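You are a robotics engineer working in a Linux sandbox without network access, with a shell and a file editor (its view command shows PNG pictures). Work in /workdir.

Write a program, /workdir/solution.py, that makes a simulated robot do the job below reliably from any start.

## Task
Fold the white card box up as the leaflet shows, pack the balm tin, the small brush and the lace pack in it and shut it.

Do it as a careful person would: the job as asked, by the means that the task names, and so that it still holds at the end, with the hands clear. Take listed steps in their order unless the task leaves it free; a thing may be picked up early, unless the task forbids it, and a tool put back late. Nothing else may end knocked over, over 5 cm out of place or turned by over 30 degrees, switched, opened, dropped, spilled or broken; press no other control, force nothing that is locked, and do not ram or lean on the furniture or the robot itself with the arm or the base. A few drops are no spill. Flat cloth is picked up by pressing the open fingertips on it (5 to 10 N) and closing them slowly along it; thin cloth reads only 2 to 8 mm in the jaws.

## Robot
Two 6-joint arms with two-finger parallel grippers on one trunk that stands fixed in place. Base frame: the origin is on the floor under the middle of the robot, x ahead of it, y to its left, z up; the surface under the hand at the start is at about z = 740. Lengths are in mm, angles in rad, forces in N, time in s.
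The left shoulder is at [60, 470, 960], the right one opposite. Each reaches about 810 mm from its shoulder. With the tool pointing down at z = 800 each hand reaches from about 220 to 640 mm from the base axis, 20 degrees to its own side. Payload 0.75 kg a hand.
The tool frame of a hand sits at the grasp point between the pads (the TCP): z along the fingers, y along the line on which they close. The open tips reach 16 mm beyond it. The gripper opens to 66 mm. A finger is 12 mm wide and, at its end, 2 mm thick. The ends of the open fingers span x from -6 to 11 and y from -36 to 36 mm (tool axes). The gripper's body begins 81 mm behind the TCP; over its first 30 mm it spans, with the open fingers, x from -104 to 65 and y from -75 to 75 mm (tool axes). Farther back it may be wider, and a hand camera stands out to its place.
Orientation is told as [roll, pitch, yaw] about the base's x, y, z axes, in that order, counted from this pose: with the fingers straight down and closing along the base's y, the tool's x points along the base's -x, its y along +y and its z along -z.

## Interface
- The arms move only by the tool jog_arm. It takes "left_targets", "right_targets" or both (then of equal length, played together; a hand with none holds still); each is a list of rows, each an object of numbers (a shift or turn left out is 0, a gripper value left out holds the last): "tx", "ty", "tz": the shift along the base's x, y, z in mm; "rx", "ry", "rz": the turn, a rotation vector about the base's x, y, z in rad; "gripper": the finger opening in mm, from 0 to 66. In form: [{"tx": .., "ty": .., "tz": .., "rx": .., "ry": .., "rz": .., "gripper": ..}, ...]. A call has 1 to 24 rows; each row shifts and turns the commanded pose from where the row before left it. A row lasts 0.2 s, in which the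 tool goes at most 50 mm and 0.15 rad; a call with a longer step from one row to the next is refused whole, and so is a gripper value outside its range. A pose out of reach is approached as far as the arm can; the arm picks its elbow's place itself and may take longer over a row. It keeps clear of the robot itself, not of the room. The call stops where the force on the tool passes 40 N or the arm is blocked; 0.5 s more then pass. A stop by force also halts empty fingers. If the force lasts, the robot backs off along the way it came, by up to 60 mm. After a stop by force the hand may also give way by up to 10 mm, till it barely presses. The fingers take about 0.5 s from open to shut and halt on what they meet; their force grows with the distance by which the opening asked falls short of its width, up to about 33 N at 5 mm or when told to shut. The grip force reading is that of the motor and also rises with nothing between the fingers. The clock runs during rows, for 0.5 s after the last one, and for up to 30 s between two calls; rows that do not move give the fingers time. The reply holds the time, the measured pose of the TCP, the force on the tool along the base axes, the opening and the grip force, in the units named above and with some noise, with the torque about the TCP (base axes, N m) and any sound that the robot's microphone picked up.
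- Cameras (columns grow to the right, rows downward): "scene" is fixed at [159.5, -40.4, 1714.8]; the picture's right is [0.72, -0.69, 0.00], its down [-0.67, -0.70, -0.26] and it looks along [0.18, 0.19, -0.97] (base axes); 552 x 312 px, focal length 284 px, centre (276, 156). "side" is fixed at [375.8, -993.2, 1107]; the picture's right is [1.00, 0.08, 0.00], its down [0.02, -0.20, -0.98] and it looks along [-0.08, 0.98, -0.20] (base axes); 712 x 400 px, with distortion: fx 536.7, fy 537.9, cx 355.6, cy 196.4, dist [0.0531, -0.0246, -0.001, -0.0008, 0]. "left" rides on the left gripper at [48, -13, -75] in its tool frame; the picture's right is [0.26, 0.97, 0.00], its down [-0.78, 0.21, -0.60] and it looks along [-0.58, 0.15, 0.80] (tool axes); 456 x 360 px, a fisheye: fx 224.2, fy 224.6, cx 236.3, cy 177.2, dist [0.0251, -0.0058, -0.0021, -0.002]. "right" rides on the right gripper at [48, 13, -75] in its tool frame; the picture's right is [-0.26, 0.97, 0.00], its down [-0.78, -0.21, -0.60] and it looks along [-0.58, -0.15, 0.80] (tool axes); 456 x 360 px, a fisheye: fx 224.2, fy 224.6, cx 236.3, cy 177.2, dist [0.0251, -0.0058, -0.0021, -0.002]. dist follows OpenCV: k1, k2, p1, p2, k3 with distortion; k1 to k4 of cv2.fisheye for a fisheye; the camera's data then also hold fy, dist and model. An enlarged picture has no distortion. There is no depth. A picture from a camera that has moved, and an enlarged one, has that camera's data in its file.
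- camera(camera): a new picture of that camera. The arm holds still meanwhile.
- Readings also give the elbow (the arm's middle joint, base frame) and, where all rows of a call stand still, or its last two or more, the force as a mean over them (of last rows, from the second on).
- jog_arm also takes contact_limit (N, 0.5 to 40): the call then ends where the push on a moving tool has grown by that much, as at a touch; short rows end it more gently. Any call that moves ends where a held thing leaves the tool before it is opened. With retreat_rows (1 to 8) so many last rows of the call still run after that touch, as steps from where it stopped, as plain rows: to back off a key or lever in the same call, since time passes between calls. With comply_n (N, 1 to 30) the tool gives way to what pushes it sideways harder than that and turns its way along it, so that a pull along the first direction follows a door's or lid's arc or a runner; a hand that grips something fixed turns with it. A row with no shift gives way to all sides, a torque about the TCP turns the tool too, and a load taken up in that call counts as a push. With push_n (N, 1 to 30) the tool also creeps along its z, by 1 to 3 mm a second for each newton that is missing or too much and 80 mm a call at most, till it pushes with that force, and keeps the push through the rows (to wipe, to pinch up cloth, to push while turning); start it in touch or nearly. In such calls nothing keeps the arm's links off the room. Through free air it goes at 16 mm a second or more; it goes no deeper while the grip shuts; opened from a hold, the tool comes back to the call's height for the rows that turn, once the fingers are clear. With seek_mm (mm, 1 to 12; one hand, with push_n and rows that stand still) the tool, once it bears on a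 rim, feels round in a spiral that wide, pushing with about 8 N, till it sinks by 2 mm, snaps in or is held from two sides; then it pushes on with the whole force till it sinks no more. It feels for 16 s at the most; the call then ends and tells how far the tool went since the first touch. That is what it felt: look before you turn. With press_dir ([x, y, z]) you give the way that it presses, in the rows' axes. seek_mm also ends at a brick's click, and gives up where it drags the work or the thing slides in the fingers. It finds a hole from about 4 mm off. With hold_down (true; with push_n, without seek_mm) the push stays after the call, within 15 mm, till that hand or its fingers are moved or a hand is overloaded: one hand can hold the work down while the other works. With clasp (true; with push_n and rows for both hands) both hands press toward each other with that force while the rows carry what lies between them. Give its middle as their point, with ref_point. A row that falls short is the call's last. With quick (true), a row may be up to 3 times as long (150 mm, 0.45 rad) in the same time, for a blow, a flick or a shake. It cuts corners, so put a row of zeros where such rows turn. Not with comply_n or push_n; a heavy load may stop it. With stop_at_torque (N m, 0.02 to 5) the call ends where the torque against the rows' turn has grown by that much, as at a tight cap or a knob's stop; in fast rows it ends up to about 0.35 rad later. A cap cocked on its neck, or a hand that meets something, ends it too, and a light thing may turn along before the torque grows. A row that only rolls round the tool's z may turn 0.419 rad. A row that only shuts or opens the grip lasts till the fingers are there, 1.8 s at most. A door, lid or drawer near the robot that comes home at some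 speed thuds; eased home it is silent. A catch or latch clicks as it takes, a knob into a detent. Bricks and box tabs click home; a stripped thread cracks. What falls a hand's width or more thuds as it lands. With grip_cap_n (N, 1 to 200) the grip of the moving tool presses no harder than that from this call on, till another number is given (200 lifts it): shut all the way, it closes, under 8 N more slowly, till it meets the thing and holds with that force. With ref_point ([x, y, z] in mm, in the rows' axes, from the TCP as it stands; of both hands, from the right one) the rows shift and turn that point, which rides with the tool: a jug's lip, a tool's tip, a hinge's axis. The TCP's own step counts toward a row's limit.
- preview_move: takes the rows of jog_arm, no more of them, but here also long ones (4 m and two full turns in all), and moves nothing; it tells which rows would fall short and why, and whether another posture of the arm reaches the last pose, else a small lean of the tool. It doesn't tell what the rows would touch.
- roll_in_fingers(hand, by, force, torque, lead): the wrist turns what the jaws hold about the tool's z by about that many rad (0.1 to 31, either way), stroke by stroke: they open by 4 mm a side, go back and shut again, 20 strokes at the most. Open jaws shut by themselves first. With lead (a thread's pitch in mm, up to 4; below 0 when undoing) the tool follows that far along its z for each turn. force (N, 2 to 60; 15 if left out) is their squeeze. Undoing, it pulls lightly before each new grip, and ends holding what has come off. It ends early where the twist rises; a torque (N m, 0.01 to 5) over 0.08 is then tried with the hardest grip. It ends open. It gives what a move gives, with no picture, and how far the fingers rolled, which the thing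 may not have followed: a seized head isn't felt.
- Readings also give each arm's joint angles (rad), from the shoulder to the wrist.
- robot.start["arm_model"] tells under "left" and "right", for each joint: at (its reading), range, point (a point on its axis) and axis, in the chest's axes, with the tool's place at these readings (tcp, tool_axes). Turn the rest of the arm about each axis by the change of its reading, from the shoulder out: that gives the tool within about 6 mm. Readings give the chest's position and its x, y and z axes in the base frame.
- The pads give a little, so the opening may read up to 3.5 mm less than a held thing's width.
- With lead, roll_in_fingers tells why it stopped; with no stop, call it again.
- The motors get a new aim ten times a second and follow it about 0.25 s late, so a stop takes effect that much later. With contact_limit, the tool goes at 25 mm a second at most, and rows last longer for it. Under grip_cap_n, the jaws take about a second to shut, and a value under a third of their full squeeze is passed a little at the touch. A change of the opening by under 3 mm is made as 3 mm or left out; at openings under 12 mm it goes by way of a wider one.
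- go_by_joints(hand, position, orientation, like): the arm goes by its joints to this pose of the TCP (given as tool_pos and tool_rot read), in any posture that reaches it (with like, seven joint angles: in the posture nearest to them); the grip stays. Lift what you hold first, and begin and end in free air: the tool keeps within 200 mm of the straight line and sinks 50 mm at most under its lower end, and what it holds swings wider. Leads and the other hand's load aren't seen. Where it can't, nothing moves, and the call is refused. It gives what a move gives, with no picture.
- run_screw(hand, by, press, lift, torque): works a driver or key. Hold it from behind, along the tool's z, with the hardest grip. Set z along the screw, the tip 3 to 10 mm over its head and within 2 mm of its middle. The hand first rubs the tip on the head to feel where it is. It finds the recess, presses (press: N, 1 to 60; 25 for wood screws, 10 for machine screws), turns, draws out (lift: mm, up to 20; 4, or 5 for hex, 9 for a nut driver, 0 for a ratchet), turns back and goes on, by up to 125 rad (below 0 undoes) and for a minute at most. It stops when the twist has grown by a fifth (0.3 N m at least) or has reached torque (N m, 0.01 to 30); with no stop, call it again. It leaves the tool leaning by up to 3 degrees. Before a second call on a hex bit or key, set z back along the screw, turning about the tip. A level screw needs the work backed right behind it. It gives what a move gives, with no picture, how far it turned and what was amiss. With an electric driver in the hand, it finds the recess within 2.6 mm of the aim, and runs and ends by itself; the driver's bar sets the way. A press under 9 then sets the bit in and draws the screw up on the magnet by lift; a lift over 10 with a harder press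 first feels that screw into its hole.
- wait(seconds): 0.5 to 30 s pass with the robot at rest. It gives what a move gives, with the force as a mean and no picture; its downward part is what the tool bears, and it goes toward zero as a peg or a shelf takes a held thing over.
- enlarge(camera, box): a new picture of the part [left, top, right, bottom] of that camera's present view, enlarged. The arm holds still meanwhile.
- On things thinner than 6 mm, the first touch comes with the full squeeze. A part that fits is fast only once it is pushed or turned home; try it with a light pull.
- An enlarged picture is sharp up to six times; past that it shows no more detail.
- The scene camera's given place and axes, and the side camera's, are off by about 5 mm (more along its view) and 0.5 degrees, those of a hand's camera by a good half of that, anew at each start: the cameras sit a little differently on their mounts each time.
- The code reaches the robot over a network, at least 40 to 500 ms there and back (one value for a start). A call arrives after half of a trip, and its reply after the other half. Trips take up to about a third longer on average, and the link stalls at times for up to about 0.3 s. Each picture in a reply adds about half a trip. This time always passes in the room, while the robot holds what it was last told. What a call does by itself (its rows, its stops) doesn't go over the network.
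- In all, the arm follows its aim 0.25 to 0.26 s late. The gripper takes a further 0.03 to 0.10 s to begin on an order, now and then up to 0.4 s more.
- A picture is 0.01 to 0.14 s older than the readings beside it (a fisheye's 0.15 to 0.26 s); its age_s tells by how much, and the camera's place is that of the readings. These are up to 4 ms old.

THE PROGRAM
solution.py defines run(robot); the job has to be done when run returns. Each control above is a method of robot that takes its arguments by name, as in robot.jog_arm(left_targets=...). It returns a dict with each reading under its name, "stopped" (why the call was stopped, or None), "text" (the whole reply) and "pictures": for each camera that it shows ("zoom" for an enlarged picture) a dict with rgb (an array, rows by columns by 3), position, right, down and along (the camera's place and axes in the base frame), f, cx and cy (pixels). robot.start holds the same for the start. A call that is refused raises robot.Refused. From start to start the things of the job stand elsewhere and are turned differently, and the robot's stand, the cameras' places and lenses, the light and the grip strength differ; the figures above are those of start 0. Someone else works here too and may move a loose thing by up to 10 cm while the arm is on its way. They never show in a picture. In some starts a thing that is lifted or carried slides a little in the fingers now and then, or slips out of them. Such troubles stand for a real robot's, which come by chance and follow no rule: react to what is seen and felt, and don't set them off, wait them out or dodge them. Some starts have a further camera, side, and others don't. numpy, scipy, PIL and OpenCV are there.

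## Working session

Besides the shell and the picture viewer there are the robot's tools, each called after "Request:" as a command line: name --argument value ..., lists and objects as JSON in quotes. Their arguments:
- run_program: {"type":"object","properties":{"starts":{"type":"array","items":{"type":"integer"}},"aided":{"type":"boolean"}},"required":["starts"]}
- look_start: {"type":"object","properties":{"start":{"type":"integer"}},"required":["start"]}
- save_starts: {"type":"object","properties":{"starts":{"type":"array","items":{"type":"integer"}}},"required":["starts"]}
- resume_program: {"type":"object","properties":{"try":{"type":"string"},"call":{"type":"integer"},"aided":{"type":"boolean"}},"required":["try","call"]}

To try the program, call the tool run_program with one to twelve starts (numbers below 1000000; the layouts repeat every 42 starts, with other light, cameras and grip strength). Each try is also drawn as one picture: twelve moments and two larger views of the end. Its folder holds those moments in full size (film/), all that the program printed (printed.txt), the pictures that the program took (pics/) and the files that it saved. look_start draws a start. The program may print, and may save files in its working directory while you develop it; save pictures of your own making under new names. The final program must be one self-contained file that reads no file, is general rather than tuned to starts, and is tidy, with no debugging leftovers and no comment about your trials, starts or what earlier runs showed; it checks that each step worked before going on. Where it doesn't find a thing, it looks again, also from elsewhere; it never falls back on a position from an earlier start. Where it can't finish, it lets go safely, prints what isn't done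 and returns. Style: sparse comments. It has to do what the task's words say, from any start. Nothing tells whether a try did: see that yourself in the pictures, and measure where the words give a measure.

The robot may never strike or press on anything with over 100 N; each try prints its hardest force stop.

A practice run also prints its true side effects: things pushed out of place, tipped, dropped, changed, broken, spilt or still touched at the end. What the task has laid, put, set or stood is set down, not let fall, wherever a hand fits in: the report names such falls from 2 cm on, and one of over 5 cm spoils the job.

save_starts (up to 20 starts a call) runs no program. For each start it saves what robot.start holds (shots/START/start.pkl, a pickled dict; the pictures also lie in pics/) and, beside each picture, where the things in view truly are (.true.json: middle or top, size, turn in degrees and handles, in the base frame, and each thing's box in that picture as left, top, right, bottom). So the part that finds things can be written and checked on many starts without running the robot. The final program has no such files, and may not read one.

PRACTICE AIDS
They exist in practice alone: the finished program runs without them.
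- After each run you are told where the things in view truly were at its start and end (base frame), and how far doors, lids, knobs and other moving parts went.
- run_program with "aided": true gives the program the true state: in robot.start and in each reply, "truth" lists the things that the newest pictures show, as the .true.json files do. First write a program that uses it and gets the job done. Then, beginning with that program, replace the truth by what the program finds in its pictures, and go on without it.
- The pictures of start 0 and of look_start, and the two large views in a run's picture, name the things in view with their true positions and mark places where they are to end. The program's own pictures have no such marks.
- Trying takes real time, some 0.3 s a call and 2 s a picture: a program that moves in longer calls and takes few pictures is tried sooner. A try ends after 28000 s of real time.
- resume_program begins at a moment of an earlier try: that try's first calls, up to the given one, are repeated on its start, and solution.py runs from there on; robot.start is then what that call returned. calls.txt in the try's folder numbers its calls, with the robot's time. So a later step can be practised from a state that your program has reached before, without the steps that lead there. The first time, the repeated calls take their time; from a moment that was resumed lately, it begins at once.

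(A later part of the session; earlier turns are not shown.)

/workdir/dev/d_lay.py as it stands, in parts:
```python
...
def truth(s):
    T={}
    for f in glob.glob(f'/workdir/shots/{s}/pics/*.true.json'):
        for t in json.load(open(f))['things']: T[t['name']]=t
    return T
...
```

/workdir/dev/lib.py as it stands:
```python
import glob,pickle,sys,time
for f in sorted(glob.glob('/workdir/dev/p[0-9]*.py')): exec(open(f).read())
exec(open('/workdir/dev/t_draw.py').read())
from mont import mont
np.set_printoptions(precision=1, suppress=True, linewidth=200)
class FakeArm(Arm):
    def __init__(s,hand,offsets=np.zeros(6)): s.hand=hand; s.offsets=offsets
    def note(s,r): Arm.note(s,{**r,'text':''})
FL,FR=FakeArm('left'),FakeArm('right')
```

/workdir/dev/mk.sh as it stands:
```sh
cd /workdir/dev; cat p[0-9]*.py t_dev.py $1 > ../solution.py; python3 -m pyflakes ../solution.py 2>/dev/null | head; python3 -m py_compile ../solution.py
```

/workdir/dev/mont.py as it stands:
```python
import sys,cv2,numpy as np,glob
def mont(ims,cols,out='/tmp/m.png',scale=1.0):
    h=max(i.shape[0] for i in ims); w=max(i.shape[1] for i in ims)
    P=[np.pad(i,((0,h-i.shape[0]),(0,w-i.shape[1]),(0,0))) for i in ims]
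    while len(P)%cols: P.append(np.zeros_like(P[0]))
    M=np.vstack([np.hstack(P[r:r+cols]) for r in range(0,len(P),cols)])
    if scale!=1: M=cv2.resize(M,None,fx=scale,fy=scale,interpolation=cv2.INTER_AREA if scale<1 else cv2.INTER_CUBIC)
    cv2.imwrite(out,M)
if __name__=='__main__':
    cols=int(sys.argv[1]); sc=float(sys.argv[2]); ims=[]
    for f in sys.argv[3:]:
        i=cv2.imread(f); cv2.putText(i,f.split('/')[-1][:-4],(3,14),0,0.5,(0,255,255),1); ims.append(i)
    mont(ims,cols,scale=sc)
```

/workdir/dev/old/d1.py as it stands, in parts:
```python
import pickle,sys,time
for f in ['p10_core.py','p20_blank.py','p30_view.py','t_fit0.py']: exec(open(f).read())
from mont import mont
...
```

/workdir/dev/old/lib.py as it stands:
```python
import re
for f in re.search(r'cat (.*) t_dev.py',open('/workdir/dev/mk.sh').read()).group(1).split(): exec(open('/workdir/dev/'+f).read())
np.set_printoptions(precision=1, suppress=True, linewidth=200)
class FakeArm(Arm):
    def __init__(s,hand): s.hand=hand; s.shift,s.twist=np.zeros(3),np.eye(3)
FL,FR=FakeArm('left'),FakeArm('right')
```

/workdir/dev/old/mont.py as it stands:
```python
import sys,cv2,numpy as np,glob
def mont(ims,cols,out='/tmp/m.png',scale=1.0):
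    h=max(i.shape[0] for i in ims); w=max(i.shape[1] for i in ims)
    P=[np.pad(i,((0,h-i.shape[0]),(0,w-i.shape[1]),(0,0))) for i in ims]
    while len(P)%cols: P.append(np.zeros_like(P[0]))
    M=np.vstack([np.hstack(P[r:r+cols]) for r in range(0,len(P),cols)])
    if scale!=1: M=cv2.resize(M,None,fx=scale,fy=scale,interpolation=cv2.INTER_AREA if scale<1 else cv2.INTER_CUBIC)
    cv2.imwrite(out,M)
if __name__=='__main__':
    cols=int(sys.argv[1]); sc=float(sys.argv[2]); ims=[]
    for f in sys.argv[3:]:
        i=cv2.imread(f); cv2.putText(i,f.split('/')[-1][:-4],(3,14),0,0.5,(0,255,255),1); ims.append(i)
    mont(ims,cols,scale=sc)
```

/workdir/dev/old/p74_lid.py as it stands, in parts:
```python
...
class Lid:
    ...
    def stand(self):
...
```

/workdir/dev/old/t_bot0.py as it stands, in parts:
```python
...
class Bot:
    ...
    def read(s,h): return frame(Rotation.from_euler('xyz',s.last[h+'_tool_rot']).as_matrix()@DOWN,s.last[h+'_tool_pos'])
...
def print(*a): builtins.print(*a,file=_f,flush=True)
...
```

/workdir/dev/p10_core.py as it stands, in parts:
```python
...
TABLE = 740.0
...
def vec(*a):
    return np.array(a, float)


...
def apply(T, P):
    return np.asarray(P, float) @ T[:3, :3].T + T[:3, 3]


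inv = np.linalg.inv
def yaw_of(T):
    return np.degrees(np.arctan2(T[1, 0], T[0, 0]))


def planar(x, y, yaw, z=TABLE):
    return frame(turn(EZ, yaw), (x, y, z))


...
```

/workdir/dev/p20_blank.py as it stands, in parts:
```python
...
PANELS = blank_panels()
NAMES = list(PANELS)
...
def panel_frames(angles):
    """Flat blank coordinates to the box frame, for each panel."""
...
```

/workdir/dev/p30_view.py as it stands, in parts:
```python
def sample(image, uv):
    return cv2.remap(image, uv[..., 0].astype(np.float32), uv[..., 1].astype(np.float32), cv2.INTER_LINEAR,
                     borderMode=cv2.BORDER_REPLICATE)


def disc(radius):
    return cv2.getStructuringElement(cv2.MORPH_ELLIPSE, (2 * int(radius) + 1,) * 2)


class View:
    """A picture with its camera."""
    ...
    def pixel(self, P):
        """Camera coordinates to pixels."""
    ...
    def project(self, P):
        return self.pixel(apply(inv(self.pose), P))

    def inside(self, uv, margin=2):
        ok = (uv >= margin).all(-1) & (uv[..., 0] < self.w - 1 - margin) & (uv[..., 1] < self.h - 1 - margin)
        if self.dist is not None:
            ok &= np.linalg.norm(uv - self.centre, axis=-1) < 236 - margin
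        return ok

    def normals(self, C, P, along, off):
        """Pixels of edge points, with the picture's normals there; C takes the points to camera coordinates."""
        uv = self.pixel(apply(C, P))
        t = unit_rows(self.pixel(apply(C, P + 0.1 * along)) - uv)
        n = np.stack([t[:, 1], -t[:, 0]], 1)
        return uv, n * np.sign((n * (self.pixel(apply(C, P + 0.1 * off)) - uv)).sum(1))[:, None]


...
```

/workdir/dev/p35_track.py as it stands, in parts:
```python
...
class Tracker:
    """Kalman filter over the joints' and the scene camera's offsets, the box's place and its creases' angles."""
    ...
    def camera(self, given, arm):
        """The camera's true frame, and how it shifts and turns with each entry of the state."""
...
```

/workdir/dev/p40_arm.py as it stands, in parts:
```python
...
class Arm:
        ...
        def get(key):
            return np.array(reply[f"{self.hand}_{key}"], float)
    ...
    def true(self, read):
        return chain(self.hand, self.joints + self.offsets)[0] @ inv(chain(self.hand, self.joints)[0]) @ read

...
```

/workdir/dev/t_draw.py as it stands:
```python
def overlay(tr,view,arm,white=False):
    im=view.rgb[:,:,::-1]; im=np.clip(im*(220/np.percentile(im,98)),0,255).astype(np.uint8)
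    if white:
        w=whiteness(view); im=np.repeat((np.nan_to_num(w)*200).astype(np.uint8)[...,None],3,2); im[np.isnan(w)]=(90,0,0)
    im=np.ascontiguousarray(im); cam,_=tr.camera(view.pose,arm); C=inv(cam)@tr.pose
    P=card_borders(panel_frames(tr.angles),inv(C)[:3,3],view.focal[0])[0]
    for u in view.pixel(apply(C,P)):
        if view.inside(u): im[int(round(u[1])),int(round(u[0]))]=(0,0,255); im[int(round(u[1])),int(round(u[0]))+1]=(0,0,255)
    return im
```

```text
truly, parts that move: white card box back wall turns from 90 (shut) to 0 (open) degrees: -0 at the start, -0 to -0 on the way, -0 at the end; white card box right back ear turns from 90 (shut) to 0 (open) degrees: 0 at the start, 0 to 0 on the way, 0 at the end; white card box right lid wing turns from 90 (shut) to 0 (open) degrees: 0 at the start, 0 to 0 on the way, 0 at the end; white card box lid turns from 90 (shut) to 0 (open) degrees: -0 at the start, -0 to -0 on the way, -0 at the end; white card box right side turns from 90 (shut) to 0 (open) degrees: 0 at the start, 0 to 0 on the way, 0 at the end; white card box lid flap turns from 90 (shut) to 0 (open) degrees: 0 at the start, 0 to 0 on the way, 0 at the end; white card box left lid wing turns from 90 (shut) to 0 (open) degrees: 0 at the start, 0 to 0 on the way, 0 at the end; white card box left back ear turns from 90 (shut) to 0 (open) degrees: 0 at the start, 0 to 0 on the way, 0 at the end
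Traceback (most recent call last):
  File "solution.py", line 822, in run
    mark('cal'); save()
    ~~~~^^^^^^^
  File "solution.py", line 796, in mark
    pickle.dump(dict(job=DEV['job'],call=n,true=TRUE,start=DEV['spy'].start),open(f'mark_{tag}.pkl','wb'))
    ~~~~~~~~~~~^^^^^^^^^^^^^^^^^^^^^^^^^^^^^^^^^^^^^^^^^^^^^^^^^^^^^^^^^^^^^^^^^^^^^^^^^^^^^^^^^^^^^^^^^^^
_pickle.PicklingError: Can't pickle <class '<run_path>.Cell'>: import of module '<run_path>' failed

start 19: the program crashed; ended at 103 s after 50 calls; force stops 0; side effects: none; picture: runs/046_start19/film.png
truly, at the start (base frame, mm): white card box middle [358.0, 263.0, 741.0], turned 19.0 degrees; balm tin middle [285.0, 69.0, 750.0], turned -24.0 degrees; white card box inside top [357.0, 264.0, 743.0], turned 19.0 degrees; small brush middle [454.0, -112.0, 750.0], turned -37.0 degrees; lace pack middle [383.0, 0.0, 749.0], turned -119.0 degrees; white card box back wall middle [327.0, 354.0, 741.0], turned to 0.0 degrees (shut 90.0, open 0.0); white card box left front ear middle [279.0, 133.0, 741.0], turned to -0.0 degrees (shut 90.0, open 0.0); white card box right back ear middle [437.0, 391.0, 741.0], turned to 0.0 degrees (shut 90.0, open 0.0); white card box right side middle [468.0, 300.0, 741.0], turned to 0.0 degrees (shut 90.0, open 0.0); white card box left back ear middle [217.0, 317.0, 741.0], turned to 0.0 degrees (shut 90.0, open 0.0); white card box left side middle [248.0, 226.0, 741.0], turned to 0.0 degrees (shut 90.0, open 0.0); white card box lid middle [298.0, 440.0, 741.0], turned to 0.0 degrees (shut 90.0, open 0.0); white card box front wall middle [389.0, 172.0, 741.0], turned to -0.0 degrees (shut 90.0, open 0.0); white card box inner wall middle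 [406.0, 119.0, 741.0], turned to 0.0 degrees (shut 90.0, open 0.0); white card box wall top middle [397.0, 145.0, 741.0], turned to 0.0 degrees (shut 90.0, open 0.0); white card box right lid wing middle [397.0, 477.0, 741.0], turned to 0.0 degrees (shut 90.0, open 0.0)
truly, at the end (base frame, mm): white card box middle [358.0, 263.0, 741.0], turned 19.0 degrees; balm tin middle [285.0, 69.0, 750.0], turned -24.0 degrees; white card box inside top [357.0, 264.0, 743.0], turned 19.0 degrees; small brush middle [454.0, -112.0, 750.0], turned -37.0 degrees; lace pack middle [383.0, 0.0, 749.0], turned -119.0 degrees; white card box lid middle [298.0, 440.0, 741.0], turned to 0.0 degrees (shut 90.0, open 0.0); brown cream jar middle [320.0, -355.0, 760.0], turned -90.0 degrees; white cream jar middle [395.0, -355.0, 760.0], turned -90.0 degrees; white card box right lid wing middle [397.0, 477.0, 741.0], turned to 0.0 degrees (shut 90.0, open 0.0); white card box lid flap middle [270.0, 522.0, 741.0], turned to 0.0 degrees (shut 90.0, open 0.0); white card box back wall middle [327.0, 354.0, 741.0], turned to 0.0 degrees (shut 90.0, open 0.0); white card box right back ear middle [437.0, 391.0, 741.0], turned to 0.0 degrees (shut 90.0, open 0.0); black cream jar middle [470.0, -355.0, 760.0], turned -90.0 degrees; white card box left lid wing middle [197.0, 410.0, 741.0], turned to 0.0 degrees (shut 90.0, open 0.0); blue cream dauber middle [320.0, -285.0, 769.0], turned -90.0 degrees; black cream dauber middle [395.0, -285.0, 769.0], turned -90.0 degrees
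truly, parts that move: white card box back wall turns from 90 (shut) to 0 (open) degrees: 0 at the start, 0 to 0 on the way, 0 at the end; white card box left front ear turns from 90 (shut) to 0 (open) degrees: -0 at the start, -0 to -0 on the way, -0 at the end; white card box right back ear turns from 90 (shut) to 0 (open) degrees: 0 at the start, 0 to 0 on the way, 0 at the end; white card box right side turns from 90 (shut) to 0 (open) degrees: 0 at the start, 0 to 0 on the way, 0 at the end; white card box left back ear turns from 90 (shut) to 0 (open) degrees: 0 at the start, 0 to 0 on the way, 0 at the end; white card box left side turns from 90 (shut) to 0 (open) degrees: 0 at the start, 0 to 0 on the way, 0 at the end; white card box lid turns from 90 (shut) to 0 (open) degrees: 0 at the start, 0 to 0 on the way, 0 at the end; white card box front wall turns from 90 (shut) to 0 (open) degrees: -0 at the start, -0 to -0 on the way, -0 at the end
Traceback (most recent call last):
  File "solution.py", line 822, in run
    mark('cal'); save()
    ~~~~^^^^^^^
  File "solution.py", line 796, in mark
    pickle.dump(dict(job=DEV['job'],call=n,true=TRUE,start=DEV['spy'].start),open(f'mark_{tag}.pkl','wb'))
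    ~~~~~~~~~~~^^^^^^^^^^^^^^^^^^^^^^^^^^^^^^^^^^^^^^^^^^^^^^^^^^^^^^^^^^^^^^^^^^^^^^^^^^^^^^^^^^^^^^^^^^^
_pickle.PicklingError: Can't pickle <class '<run_path>.Cell'>: import of module '<run_path>' failed
```

```bash
cd /workdir/dev; cat ../runs/046_start16/out.txt; for s in 0 2 3 6 7 9 12 15 17 18 19; do echo $s $(grep -c BAD ../runs/046_start$s/out.txt) $(grep mounts ../runs/046_start$s/out.txt) $(grep look ../runs/046_start$s/out.txt | tail -1) $(grep '^\[' ../runs/046_start$s/out.txt | tail -1); done; cat > d3.py <<'E'
exec(open('lib.py').read())
ims=[]
for s in (0,2,7,9,12,17,18,19):
    L=pickle.load(open(f'/workdir/runs/046_start{s}/log.pkl','rb'))
    for n,r in L:
        if 'item' in r:
            v=View(list(r['pictures'].values())[0]); v.pose=r['item'][2]; u=v.project(np.array(r['item'][1]['centre'])).astype(int); im=np.pad(v.rgb[:,:,::-1],((90,90),(100,100),(0,0)))
            ims.append(im[u[1]:u[1]+180,u[0]:u[0]+200])
mont(ims,6)
E
python3 d3.py
```

```text
mounts [True, True]
#7 look s ok 427/437 511 265 1 err -5 -1 -0.2
#8 look s ok 437/437 514 263 1 err -3 -3 -0.2
#12 look l ok 262/262 513 265 1 err -3 -1 -0.1
#16 look l ok 180/180 512 267 1 err -4 1 -0.2
#19 look l ok 278/279 514 271 1 err -2 5 -0.3
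#22 look l ok 180/180 514 271 1 err -2 5 -0.3
#25 look l ok 223/223 514 270 1 err -2 4 -0.3
[-0.1 -0.1  0.3 -1.   0.4 -1.7] [0.46, 0.2, 0.33, 0.15, 0.23, 0.29]
#41 look r ok 285/309 511 263 0 err -6 -3 -0.9
#45 look r ok 132/148 510 263 0 err -6 -3 -0.9
#51 look r ok 245/317 511 264 0 err -5 -2 -0.8
[ 1.3  0.7 -0.7 -4.   2.7  1.9] [0.18, 0.28, 0.52, 0.33, 0.37, 0.46]
#52 STOP stopped in row 4 (right hand): the force on the tool passed its limit 
MARK cal call 56 |
0 0 mounts [True, True] #37 look r ok 266/298 343 210 -23 err 2 1 0.1 [-0.6 0.7 0.3 0.5 0.1 -1.5] [0.22, 0.3, 0.56, 0.2, 0.36, 0.44]
2 0 mounts [True, True] #37 look r ok 344/346 346 145 -12 err 0 -1 -0.4 [ 1. 0.4 -0.3 -2.2 -0.4 1.9] [0.19, 0.3, 0.56, 0.19, 0.33, 0.38]
3 0 mounts [True, True] #53 look r ok 321/330 316 292 9 err -1 0 -0.3 [ 1.6 0.5 -0.1 -3.9 -0.7 -4.4] [0.18, 0.3, 0.57, 0.23, 0.38, 0.43]
6 0 mounts [True, True] #53 look r ok 131/135 456 330 29 err -2 1 -0.4 [-0.7 -0.1 0. 2.1 0.6 -2.3] [0.27, 0.32, 0.56, 0.56, 0.43, 0.59]
7 0 mounts [True, True] #39 look r ok 99/106 446 195 36 err -3 2 0.1 [-1.3 -0.3 0.1 3.8 2.1 -4.4] [0.24, 0.3, 0.55, 0.56, 0.43, 0.69]
9 0 mounts [True, False] #46 look r ok 311/323 470 234 15 err -0 4 -0.1 [ 0.3 -0.6 1. 1. -1.6 3.7] [0.15, 0.26, 0.49, 0.31, 0.36, 0.41]
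12 0 mounts [True, True] #36 look r ok 319/330 398 302 -7 err 6 3 0.2 [-0.8 -0. -0.3 3.1 -1.8 -4.8] [0.18, 0.31, 0.57, 0.23, 0.36, 0.42]
15 0 mounts [True, True] #35 look r ok 306/346 477 198 -0 err -6 -1 -0.3 [-0.7 -0.3 0.2 1.5 1.1 -0.8] [0.16, 0.31, 0.57, 0.26, 0.37, 0.39]
17 0 mounts [True, True] #45 look r ok 248/277 424 256 28 err 1 -1 -0.0 [-0.4 0.3 0.4 0.5 0.1 4.4] [0.17, 0.28, 0.51, 0.34, 0.39, 0.47]
18 0 mounts [True, True] #37 look r ok 259/290 346 213 -16 err -3 -0 0.5 [ 0.3 -0. -0.2 -0.5 0.7 -1.3] [0.2, 0.3, 0.57, 0.2, 0.36, 0.42]
19 0 mounts [True, True] #40 look r ok 240/272 361 262 18 err 2 -1 -1.0 [-1.3 0.1 0.2 2.7 0.8 -4.3] [0.17, 0.31, 0.58, 0.28, 0.39, 0.46]
```

View /tmp/m.png

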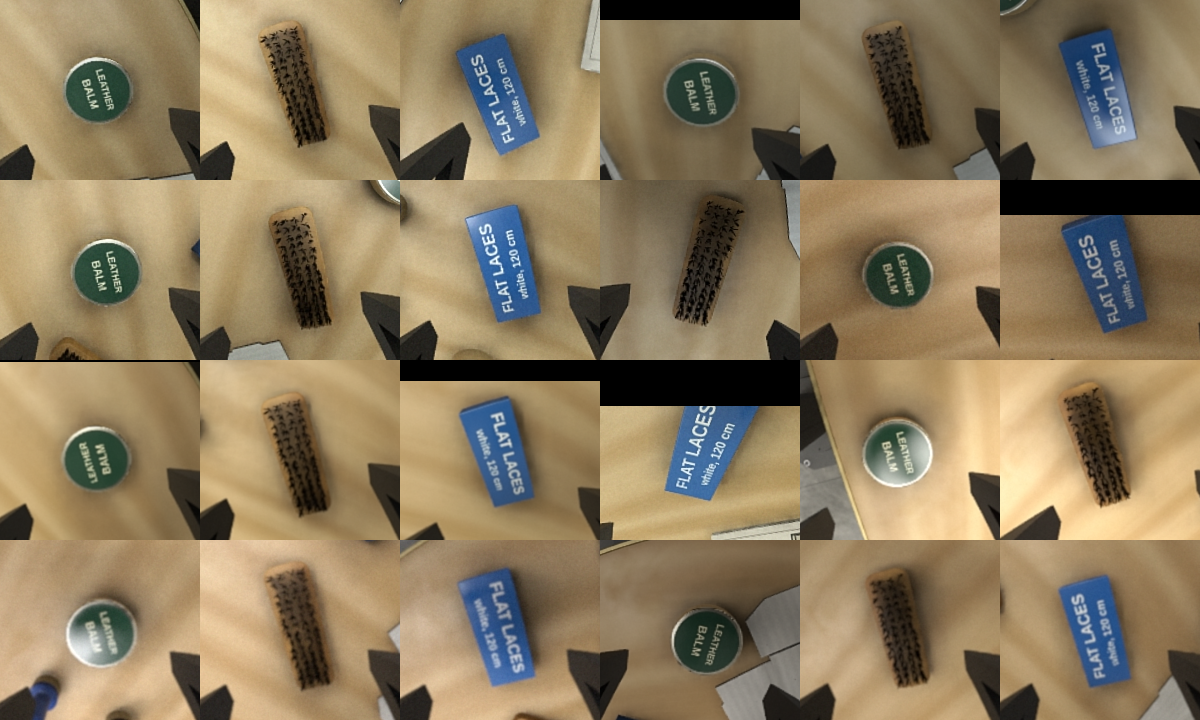

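```bash
cd /workdir/dev; cat > d4.py <<'E'
exec(open('lib.py').read())
L=pickle.load(open(glob.glob(f'/workdir/runs/{sys.argv[1]}')[0]+'/log.pkl','rb')); h=sys.argv[2]
for i in range(int(sys.argv[3]),int(sys.argv[4])+1):
    n,r=L[i]
    if h+'_tool_pos' in r: print(i,len(r['kw'].get(h+'_targets',[])),np.array(r[h+'_tool_pos']),np.array(r[h+'_joint angles'])[[0,1,3,4,5,6]].round(2).tolist(),np.array(r[h+'_ft_force']),(r['stopped'] or '')[:200])
E
python3 d4.py 046_start16 right 38 55
```

```text
38 0 [ 333.5 -469.6 1058.1] [-0.0, -0.28, 1.87, 0.01, 1.56, -0.0] [1.2 0.  0.1] 
39 17 [504.1  52.1 916.4] [0.92, 0.91, 0.74, -0.26, 0.9, -0.48] [ -8.7 -11.2  -1.5] 
40 1 [509.5  57.8 926.7] [0.92, 0.93, 0.66, -0.26, 0.94, -0.49] [ 0.5 -0.8  1.8] 
42 10 [468.   63.9 876.5] [1.02, 0.95, 0.78, -0.42, 0.94, 0.5] [ 7.6 12.2 -1.4] 
43 1 [466.3  63.8 884.1] [1.01, 0.92, 0.8, -0.41, 0.92, 0.5] [ 9.3 16.8 -1.2] 
44 1 [469.1  60.8 890. ] [1.01, 0.91, 0.82, -0.4, 0.92, 0.49] [ 9.8 16.6 -1.7] 
46 16 [513.9  62.2 913. ] [0.92, 1.15, 0.24, -0.21, 1.19, -0.56] [-4.2 -5.2  3.3] 
47 6 [515.2  62.9 908. ] [0.92, 1.18, 0.22, -0.2, 1.19, -0.62] [0.5 0.3 2.8] 
48 5 [518.   61.7 912.7] [0.91, 1.15, 0.25, -0.2, 1.17, -0.68] [-6.2 -6.9  2.7] 
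49 5 [520.   61.6 932. ] [0.91, 1.11, 0.28, -0.2, 1.16, -0.73] [-11.6 -15.6   7.1] 
50 4 [520.7  59.2 924.3] [0.9, 1.12, 0.27, -0.19, 1.17, -0.81] [-18.6 -22.4   7. ] 
52 9 [493.   37.4 814.2] [0.91, 1.13, 0.57, -0.17, 1.08, -0.68] [ 1.3  1.  -2.2] stopped in row 4 (right hand): the force on the tool passed its limit at 40 N (the readings are from after the stop); the commanded pose is now the measured one
54 22 [494.7  38.  913.3] [0.91, 1.11, 0.28, -0.15, 1.35, -0.75] [-5.  -6.2  0.3] 
55 15 [ 342.6 -461.4 1058.7] [-0.01, -0.27, 1.87, 0.06, 1.52, -0.02] [ 1.2 -0.1 -3.3] 
```

```bash
cd /workdir/dev; cat > p38_bench.py <<'E'
# name: length, width and height; then the length, width, bottom and top of what stands out in a picture
THINGS = {"lace pack": ((85, 36, 19), (85, 36, 0, 19)), "small brush": ((100, 32, 20), (95, 28, 8, 19)),
          "balm tin": ((52, 52, 20), (52, 52, 0, 20))}


def outline_of(name, length, width):
    if name == "balm tin":
        return np.array([(np.cos(a), np.sin(a)) for a in np.arange(20) * np.pi / 10]) * length / 2
    return np.array([(-1, -1), (1, -1), (1, 1), (-1, 1)]) * vec(length, width) / 2


def footprint(name, pose):
    return apply(pose, np.pad(outline_of(name, *THINGS[name][0][:2]), ((0, 0), (0, 1))))


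def card_polygons(pose, angles):
    return [apply(pose @ F, [(*p, 0) for p in PANELS[n][3]]) for n, F in zip(NAMES, panel_frames(angles))]


class Patch:
    """A picture laid flat on the table's plane, with what stands out from the ground's colour."""

    def __init__(self, view, camera, low, high, cell, ground=None):
        self.eye, self.low, self.cell = camera[:3, 3], vec(*low), cell
        self.xy = np.stack(np.meshgrid(*[np.arange(a, b, cell) for a, b in zip(low, high)], indexing="ij"), -1)
        uv = view.pixel(apply(inv(camera), np.dstack([self.xy, np.full(self.xy.shape[:2], TABLE)])))
        colour = sample(view.colour, uv)
        self.known = view.inside(uv, 1) & (sample(view.fingers(), uv) == 0)
        self.grey = colour.mean(-1)
        self.hue = (colour - self.grey[..., None]) / (self.grey[..., None] + 8)
        self.ground = ground

    def mask(self, polygons, grow=0.0):
        """The cells that these solids hide."""
        out = np.zeros(self.known.shape, np.uint8)
        for P in polygons:
            flat = self.eye[:2] + (P[:, :2] - self.eye[:2]) * (self.eye[2] - TABLE) / (self.eye[2] - P[:, 2:])
            cv2.fillConvexPoly(out, cv2.convexHull(np.round((flat - self.low)[:, ::-1] / self.cell * 16).astype(np.int32)), 1, shift=4)
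        return cv2.dilate(out, disc(grow / self.cell)) > 0

    def settle(self, ground):
        """Takes the ground's colour from the given cells."""
        plain = np.median(self.hue[ground & self.known], 0)
        level = cv2.morphologyEx(cv2.blur(self.grey, (3, 3)), cv2.MORPH_CLOSE, disc(26 / self.cell))
        self.tinted = ((np.linalg.norm(self.hue - plain, axis=-1) - 0.13) / 0.14).clip(0, 1)
        self.dark = ((0.82 - self.grey / (level + 1)) / 0.3).clip(0, 1)
        self.blue = ((self.hue[..., 2] - self.hue[..., 0] - 0.1) / 0.25).clip(0, 1) * (self.hue[..., 2] > self.hue[..., 1])
        self.green = ((self.hue[..., 1] - self.hue[..., 0] - 0.08) / 0.12).clip(0, 1) * (1 - self.blue)
        self.busy = np.maximum(self.tinted, self.dark)

    def solid(self, name, pose):
        length, width, bottom, top = THINGS[name][1]
        return apply(pose, [(*p, z) for p in outline_of(name, length, width) for z in (bottom, top)])

    def match(self, name, near, yaws, reach):
        """The best place for a thing's outline within reach of a point, and how well it fits there (up to 1)."""
        fill = {"lace pack": self.blue, "small brush": self.dark * (1 - self.blue) * (1 - self.green),
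                "balm tin": self.busy * (1 - self.blue)}[name]
        fill = cv2.morphologyEx(fill.astype(np.float32), cv2.MORPH_CLOSE, disc(3.5 / self.cell))
        fill, round_it = np.where(self.known, fill, 0.4), np.where(self.known, self.busy, 0.15)
        i, j = np.round((near[:2] - self.low) / self.cell).astype(int)
        half, best = int(75 / self.cell), (-np.inf,)
        for yaw in yaws[:1] if name == "balm tin" else yaws:
            shape = [self.solid(name, planar(*self.xy[i, j], yaw))]
            inner, outer = (np.pad(self.mask(shape, grow), half)[i:i + 2 * half + 1, j:j + 2 * half + 1] for grow in (0, 7))
            ring = outer & ~inner
            score = cv2.filter2D(fill, -1, inner / inner.sum()) - cv2.filter2D(round_it, -1, ring / ring.sum())
            score[np.linalg.norm(self.xy - near[:2], axis=-1) > reach] = -1
            best = max(best, (score.max(), *self.xy[np.unravel_index(score.argmax(), score.shape)], yaw))
        return planar(*best[1:]), best[0]

    def find(self, name, near, reach):
        pose, _ = self.match(name, near, np.arange(0, 180, 10.0), reach)
        return self.match(name, pose[:3, 3], yaw_of(pose) + np.arange(-8, 8.1, 2), 12)


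class Bench:
    """Where the table is bare, and how high the things on and round it may stand."""

    def __init__(self, patch, movable):
        self.low, self.cell = patch.low, patch.cell
        bare = ((patch.busy < 0.6) & patch.known | movable).astype(np.uint8)
        bare = cv2.morphologyEx(cv2.morphologyEx(bare, cv2.MORPH_CLOSE, disc(1)), cv2.MORPH_OPEN, disc(2))
        parts = cv2.connectedComponents(bare)[1]
        bare = parts == np.bincount(parts[movable & (parts > 0)]).argmax()
        x, y = patch.xy[..., 0], patch.xy[..., 1]
        middle = abs(y[0] - 150) < 350
        self.front = np.median(x[bare.argmax(0), 0][middle])
        self.end = np.percentile(y[0, -1 - bare[:, ::-1].argmax(1)][bare.any(1)], 90)
        bare &= x >= self.front
        inward = cv2.distanceTransform(bare.astype(np.uint8), cv2.DIST_L2, 5)
        outward = cv2.distanceTransform((~bare).astype(np.uint8), cv2.DIST_L2, 5)
        self.room = (inward - outward) * self.cell
        flat = bare | (x < self.front + 8) | (cv2.blur(patch.green, (9, 9)) > 0.3)
        height = np.where(flat, 0, 55 + 1.3 * self.cell * cv2.distanceTransform((~flat).astype(np.uint8), cv2.DIST_L2, 5))
        height = np.where(x < 185, 100, np.where(y > self.end, 900, height.clip(0, 280)))
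        self.height = cv2.blur(cv2.dilate(height.astype(np.float32), disc(16 / self.cell)), (3, 3))

    def at(self, layer, P):
        ij = np.round((P[..., :2] - self.low) / self.cell).astype(int)
        return layer[ij[..., 0].clip(0, layer.shape[0] - 1), ij[..., 1].clip(0, layer.shape[1] - 1)]


E
python3 - <<'E'
s=open('p30_view.py').read()
s=s.replace('''    def normals(self''','''    def fingers(self):
        """Where a hand's camera sees the robot."""
        if self.dist is None:
            return np.zeros_like(self.grey)
        dull = np.ptp(self.colour, axis=-1) < 8 + 0.25 * self.grey
        dark = cv2.morphologyEx((dull & (self.grey < 0.45 * np.percentile(self.grey, 90))).astype(np.uint8),
                                cv2.MORPH_OPEN, disc(2))
        parts = cv2.connectedComponents(dark)[1]
        return cv2.dilate((np.isin(parts, parts[-1]) * dark).astype(np.float32), disc(4))

    def normals(self''')
open('p30_view.py','w').write(s)
E
cat > d6.py <<'E'
exec(open('lib.py').read()); import json
def truth(s):
    T={}
    for f in glob.glob(f'/workdir/shots/{s}/pics/*.true.json'):
        for t in json.load(open(f))['things']: T[t['name']]=t
    return T
def err(n,P,t): return '%s %.0f %.0f %.0f'%(n[:4],*(P[:2,3]-t['centre'][:2]),0 if 'tin' in n else (yaw_of(P)-t['yaw']+90)%180-90)
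ims=[]; B={}
for s in (0,2,3,6,7,9,12,15,16,17,18,19):
    L=pickle.load(open(f'/workdir/runs/046_start{s}/log.pkl','rb')); T=truth(s); tr=Tracker(); tr.x[:]=[r for n,r in L if 'fit' in r][-1]['fit'][1]; tr.x[35:]=0
    v=View([r for n,r in L if n=='camera' and 'scene' in r['pictures']][0]['pictures']['scene']); t=time.time()
    p=Patch(v,tr.camera(v.pose,None)[0],(100,-560),(900,840),3.0); card=p.mask(card_polygons(tr.pose,tr.angles),6)
    p.settle(p.mask(card_polygons(tr.pose,tr.angles),40)&~card); p.known&=~card; out=[]; mov=card.copy(); TH={}
    for n in THINGS:
        P,q=p.find(n,vec(450,0),380); out.append(err(n,P,T[n])+' q%.2f'%q); m=p.mask([p.solid(n,P)],9); mov|=m; p.known&=~m; TH[n]=P
    b=Bench(p,mov); B[s]=(b.__dict__,tr.pose,TH); out.append('| e%.0f end%.0f %.1fs |'%(b.front,b.end,time.time()-t))
    for n,r in L:
        if 'item' in r:
            n,t,cam=r['item']; v=View(list(r['pictures'].values())[0]); c=np.array(t['centre'][:2])+(20,-15)
            p=Patch(v,cam,c-150,c+150,1.25); card=p.mask(card_polygons(tr.pose,tr.angles),4); p.known&=~card
            p.settle(np.linalg.norm(p.xy-c,axis=-1)<90); P,q=p.find(n,c,110); out.append(err(n,P,t)+' q%.2f'%q)
    print(s,*out)
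    im=np.dstack([np.clip(b.height,0,255),np.clip(b.room*3,0,255),(b.room>0)*80+mov*100]).astype(np.uint8)[::-1,::-1]; ims.append(im)
mont(ims,4,scale=0.75); pickle.dump(B,open('/tmp/bench.pkl','wb'))
E
python3 d6.py
```

```text
0 lace 5 1 1 q0.66 smal 3 3 -1 q0.86 balm 3 0 0 q0.78 | e199 end643 1.0s | balm -1 -4 0 q0.78 smal -2 -2 -1 q0.80 lace -2 -2 1 q0.56
2 lace 1 1 0 q0.63 smal 0 3 1 q0.83 balm -4 1 0 q0.72 | e175 end637 0.9s | balm -2 -2 0 q0.75 smal -1 -1 -1 q0.80 lace 1 1 0 q0.63
3 lace 2 0 -1 q0.68 smal -5 0 -2 q0.85 balm -4 -2 0 q0.63 | e193 end787 0.9s | balm -2 4 0 q0.71 lace 1 0 -1 q0.43 smal 0 2 0 q0.81
6 lace -5 2 -2 q0.59 smal -3 2 1 q0.81 balm -2 -1 0 q0.73 | e292 end742 0.9s | smal 0 2 1 q0.78 balm -2 -2 0 q0.79 lace 0 -1 0 q0.53
7 lace 173 219 -4 q0.31 smal -2 3 -3 q0.80 balm -3 2 0 q0.69 | e193 end637 0.9s | balm -4 -1 0 q0.76 smal -1 0 1 q0.77 lace -6 1 0 q0.62
9 lace 0 5 2 q0.65 smal -3 1 0 q0.85 balm -2 5 0 q0.73 | e196 end643 0.9s | smal 2 9 0 q0.85 balm 1 5 0 q0.76 lace 2 5 0 q0.59
12 lace -173 191 -47 q0.31 smal 5 7 0 q0.83 balm 7 5 0 q0.66 | e202 end637 0.9s | balm 4 1 0 q0.79 smal 5 4 -2 q0.81 lace 2 1 -1 q0.63
15 lace -8 -2 0 q0.46 smal -6 5 -3 q0.81 balm -6 0 0 q0.71 | e289 end634 0.9s | balm -4 -1 0 q0.78 smal -1 1 1 q0.82 lace -2 2 0 q0.64
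16 lace -6 0 -2 q0.58 smal -6 1 -1 q0.82 balm -6 -2 0 q0.68 | e238 end689 1.0s | balm 2 6 0 q0.73 lace 0 8 0 q0.47 smal 136 14 -59 q0.29
17 lace -1 -4 3 q0.51 smal 0 3 0 q0.83 balm 0 1 0 q0.64 | e241 end695 0.9s | lace -4 5 -1 q0.66 balm -2 2 0 q0.77 smal -5 4 -2 q0.77
18 lace -2 1 2 q0.47 smal -5 5 -1 q0.88 balm -3 4 0 q0.78 | e193 end637 0.9s | balm 0 2 0 q0.76 smal -1 4 -1 q0.81 lace -2 0 0 q0.62
19 lace -1 1 -1 q0.58 smal -3 5 -1 q0.82 balm -2 4 0 q0.54 | e187 end823 0.9s | balm 6 5 0 q0.74 smal 1 2 -3 q0.75 lace 2 -1 -1 q0.73
```

View /tmp/m.png

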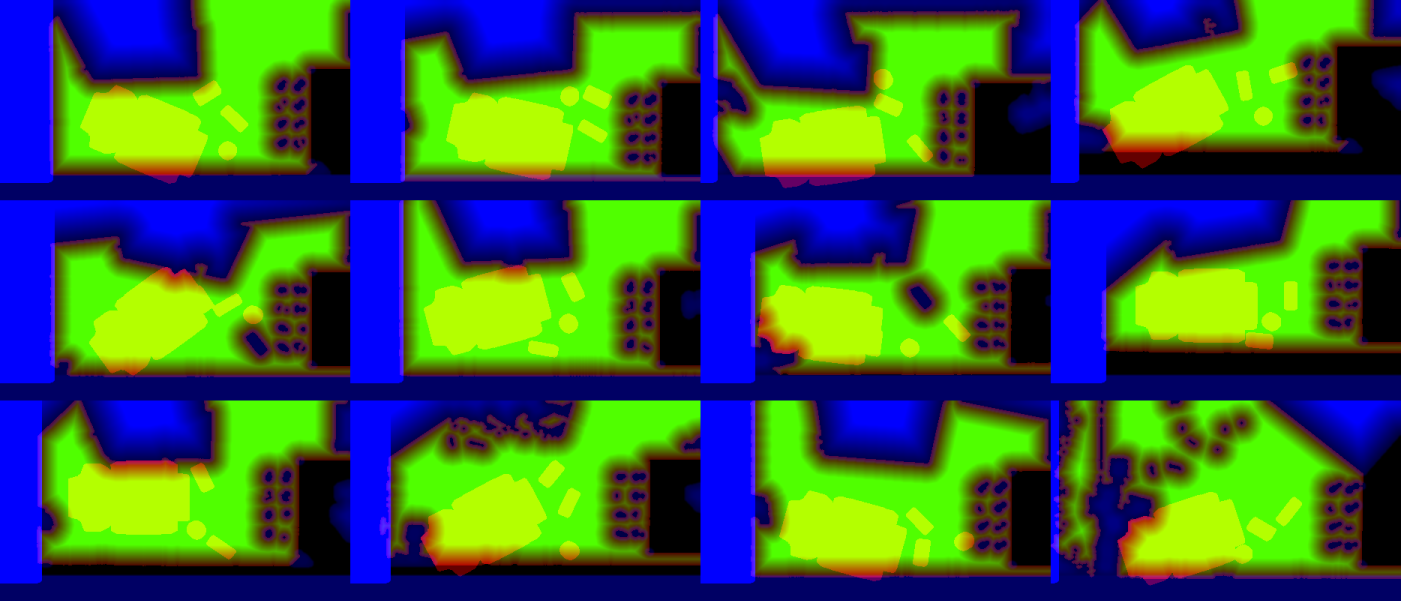

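```bash
cd /workdir/dev; python3 - <<'E'
exec(open('lib.py').read())
ims=[]
for s in (7,12,15,19):
    L=pickle.load(open(f'/workdir/runs/046_start{s}/log.pkl','rb'))
    ims.append([r for n,r in L if n=='enlarge'][1]['pictures']['zoom']['rgb'][:,:,::-1])
mont(ims,2,out='/tmp/n.png')
E
```

```text
(no output)
```

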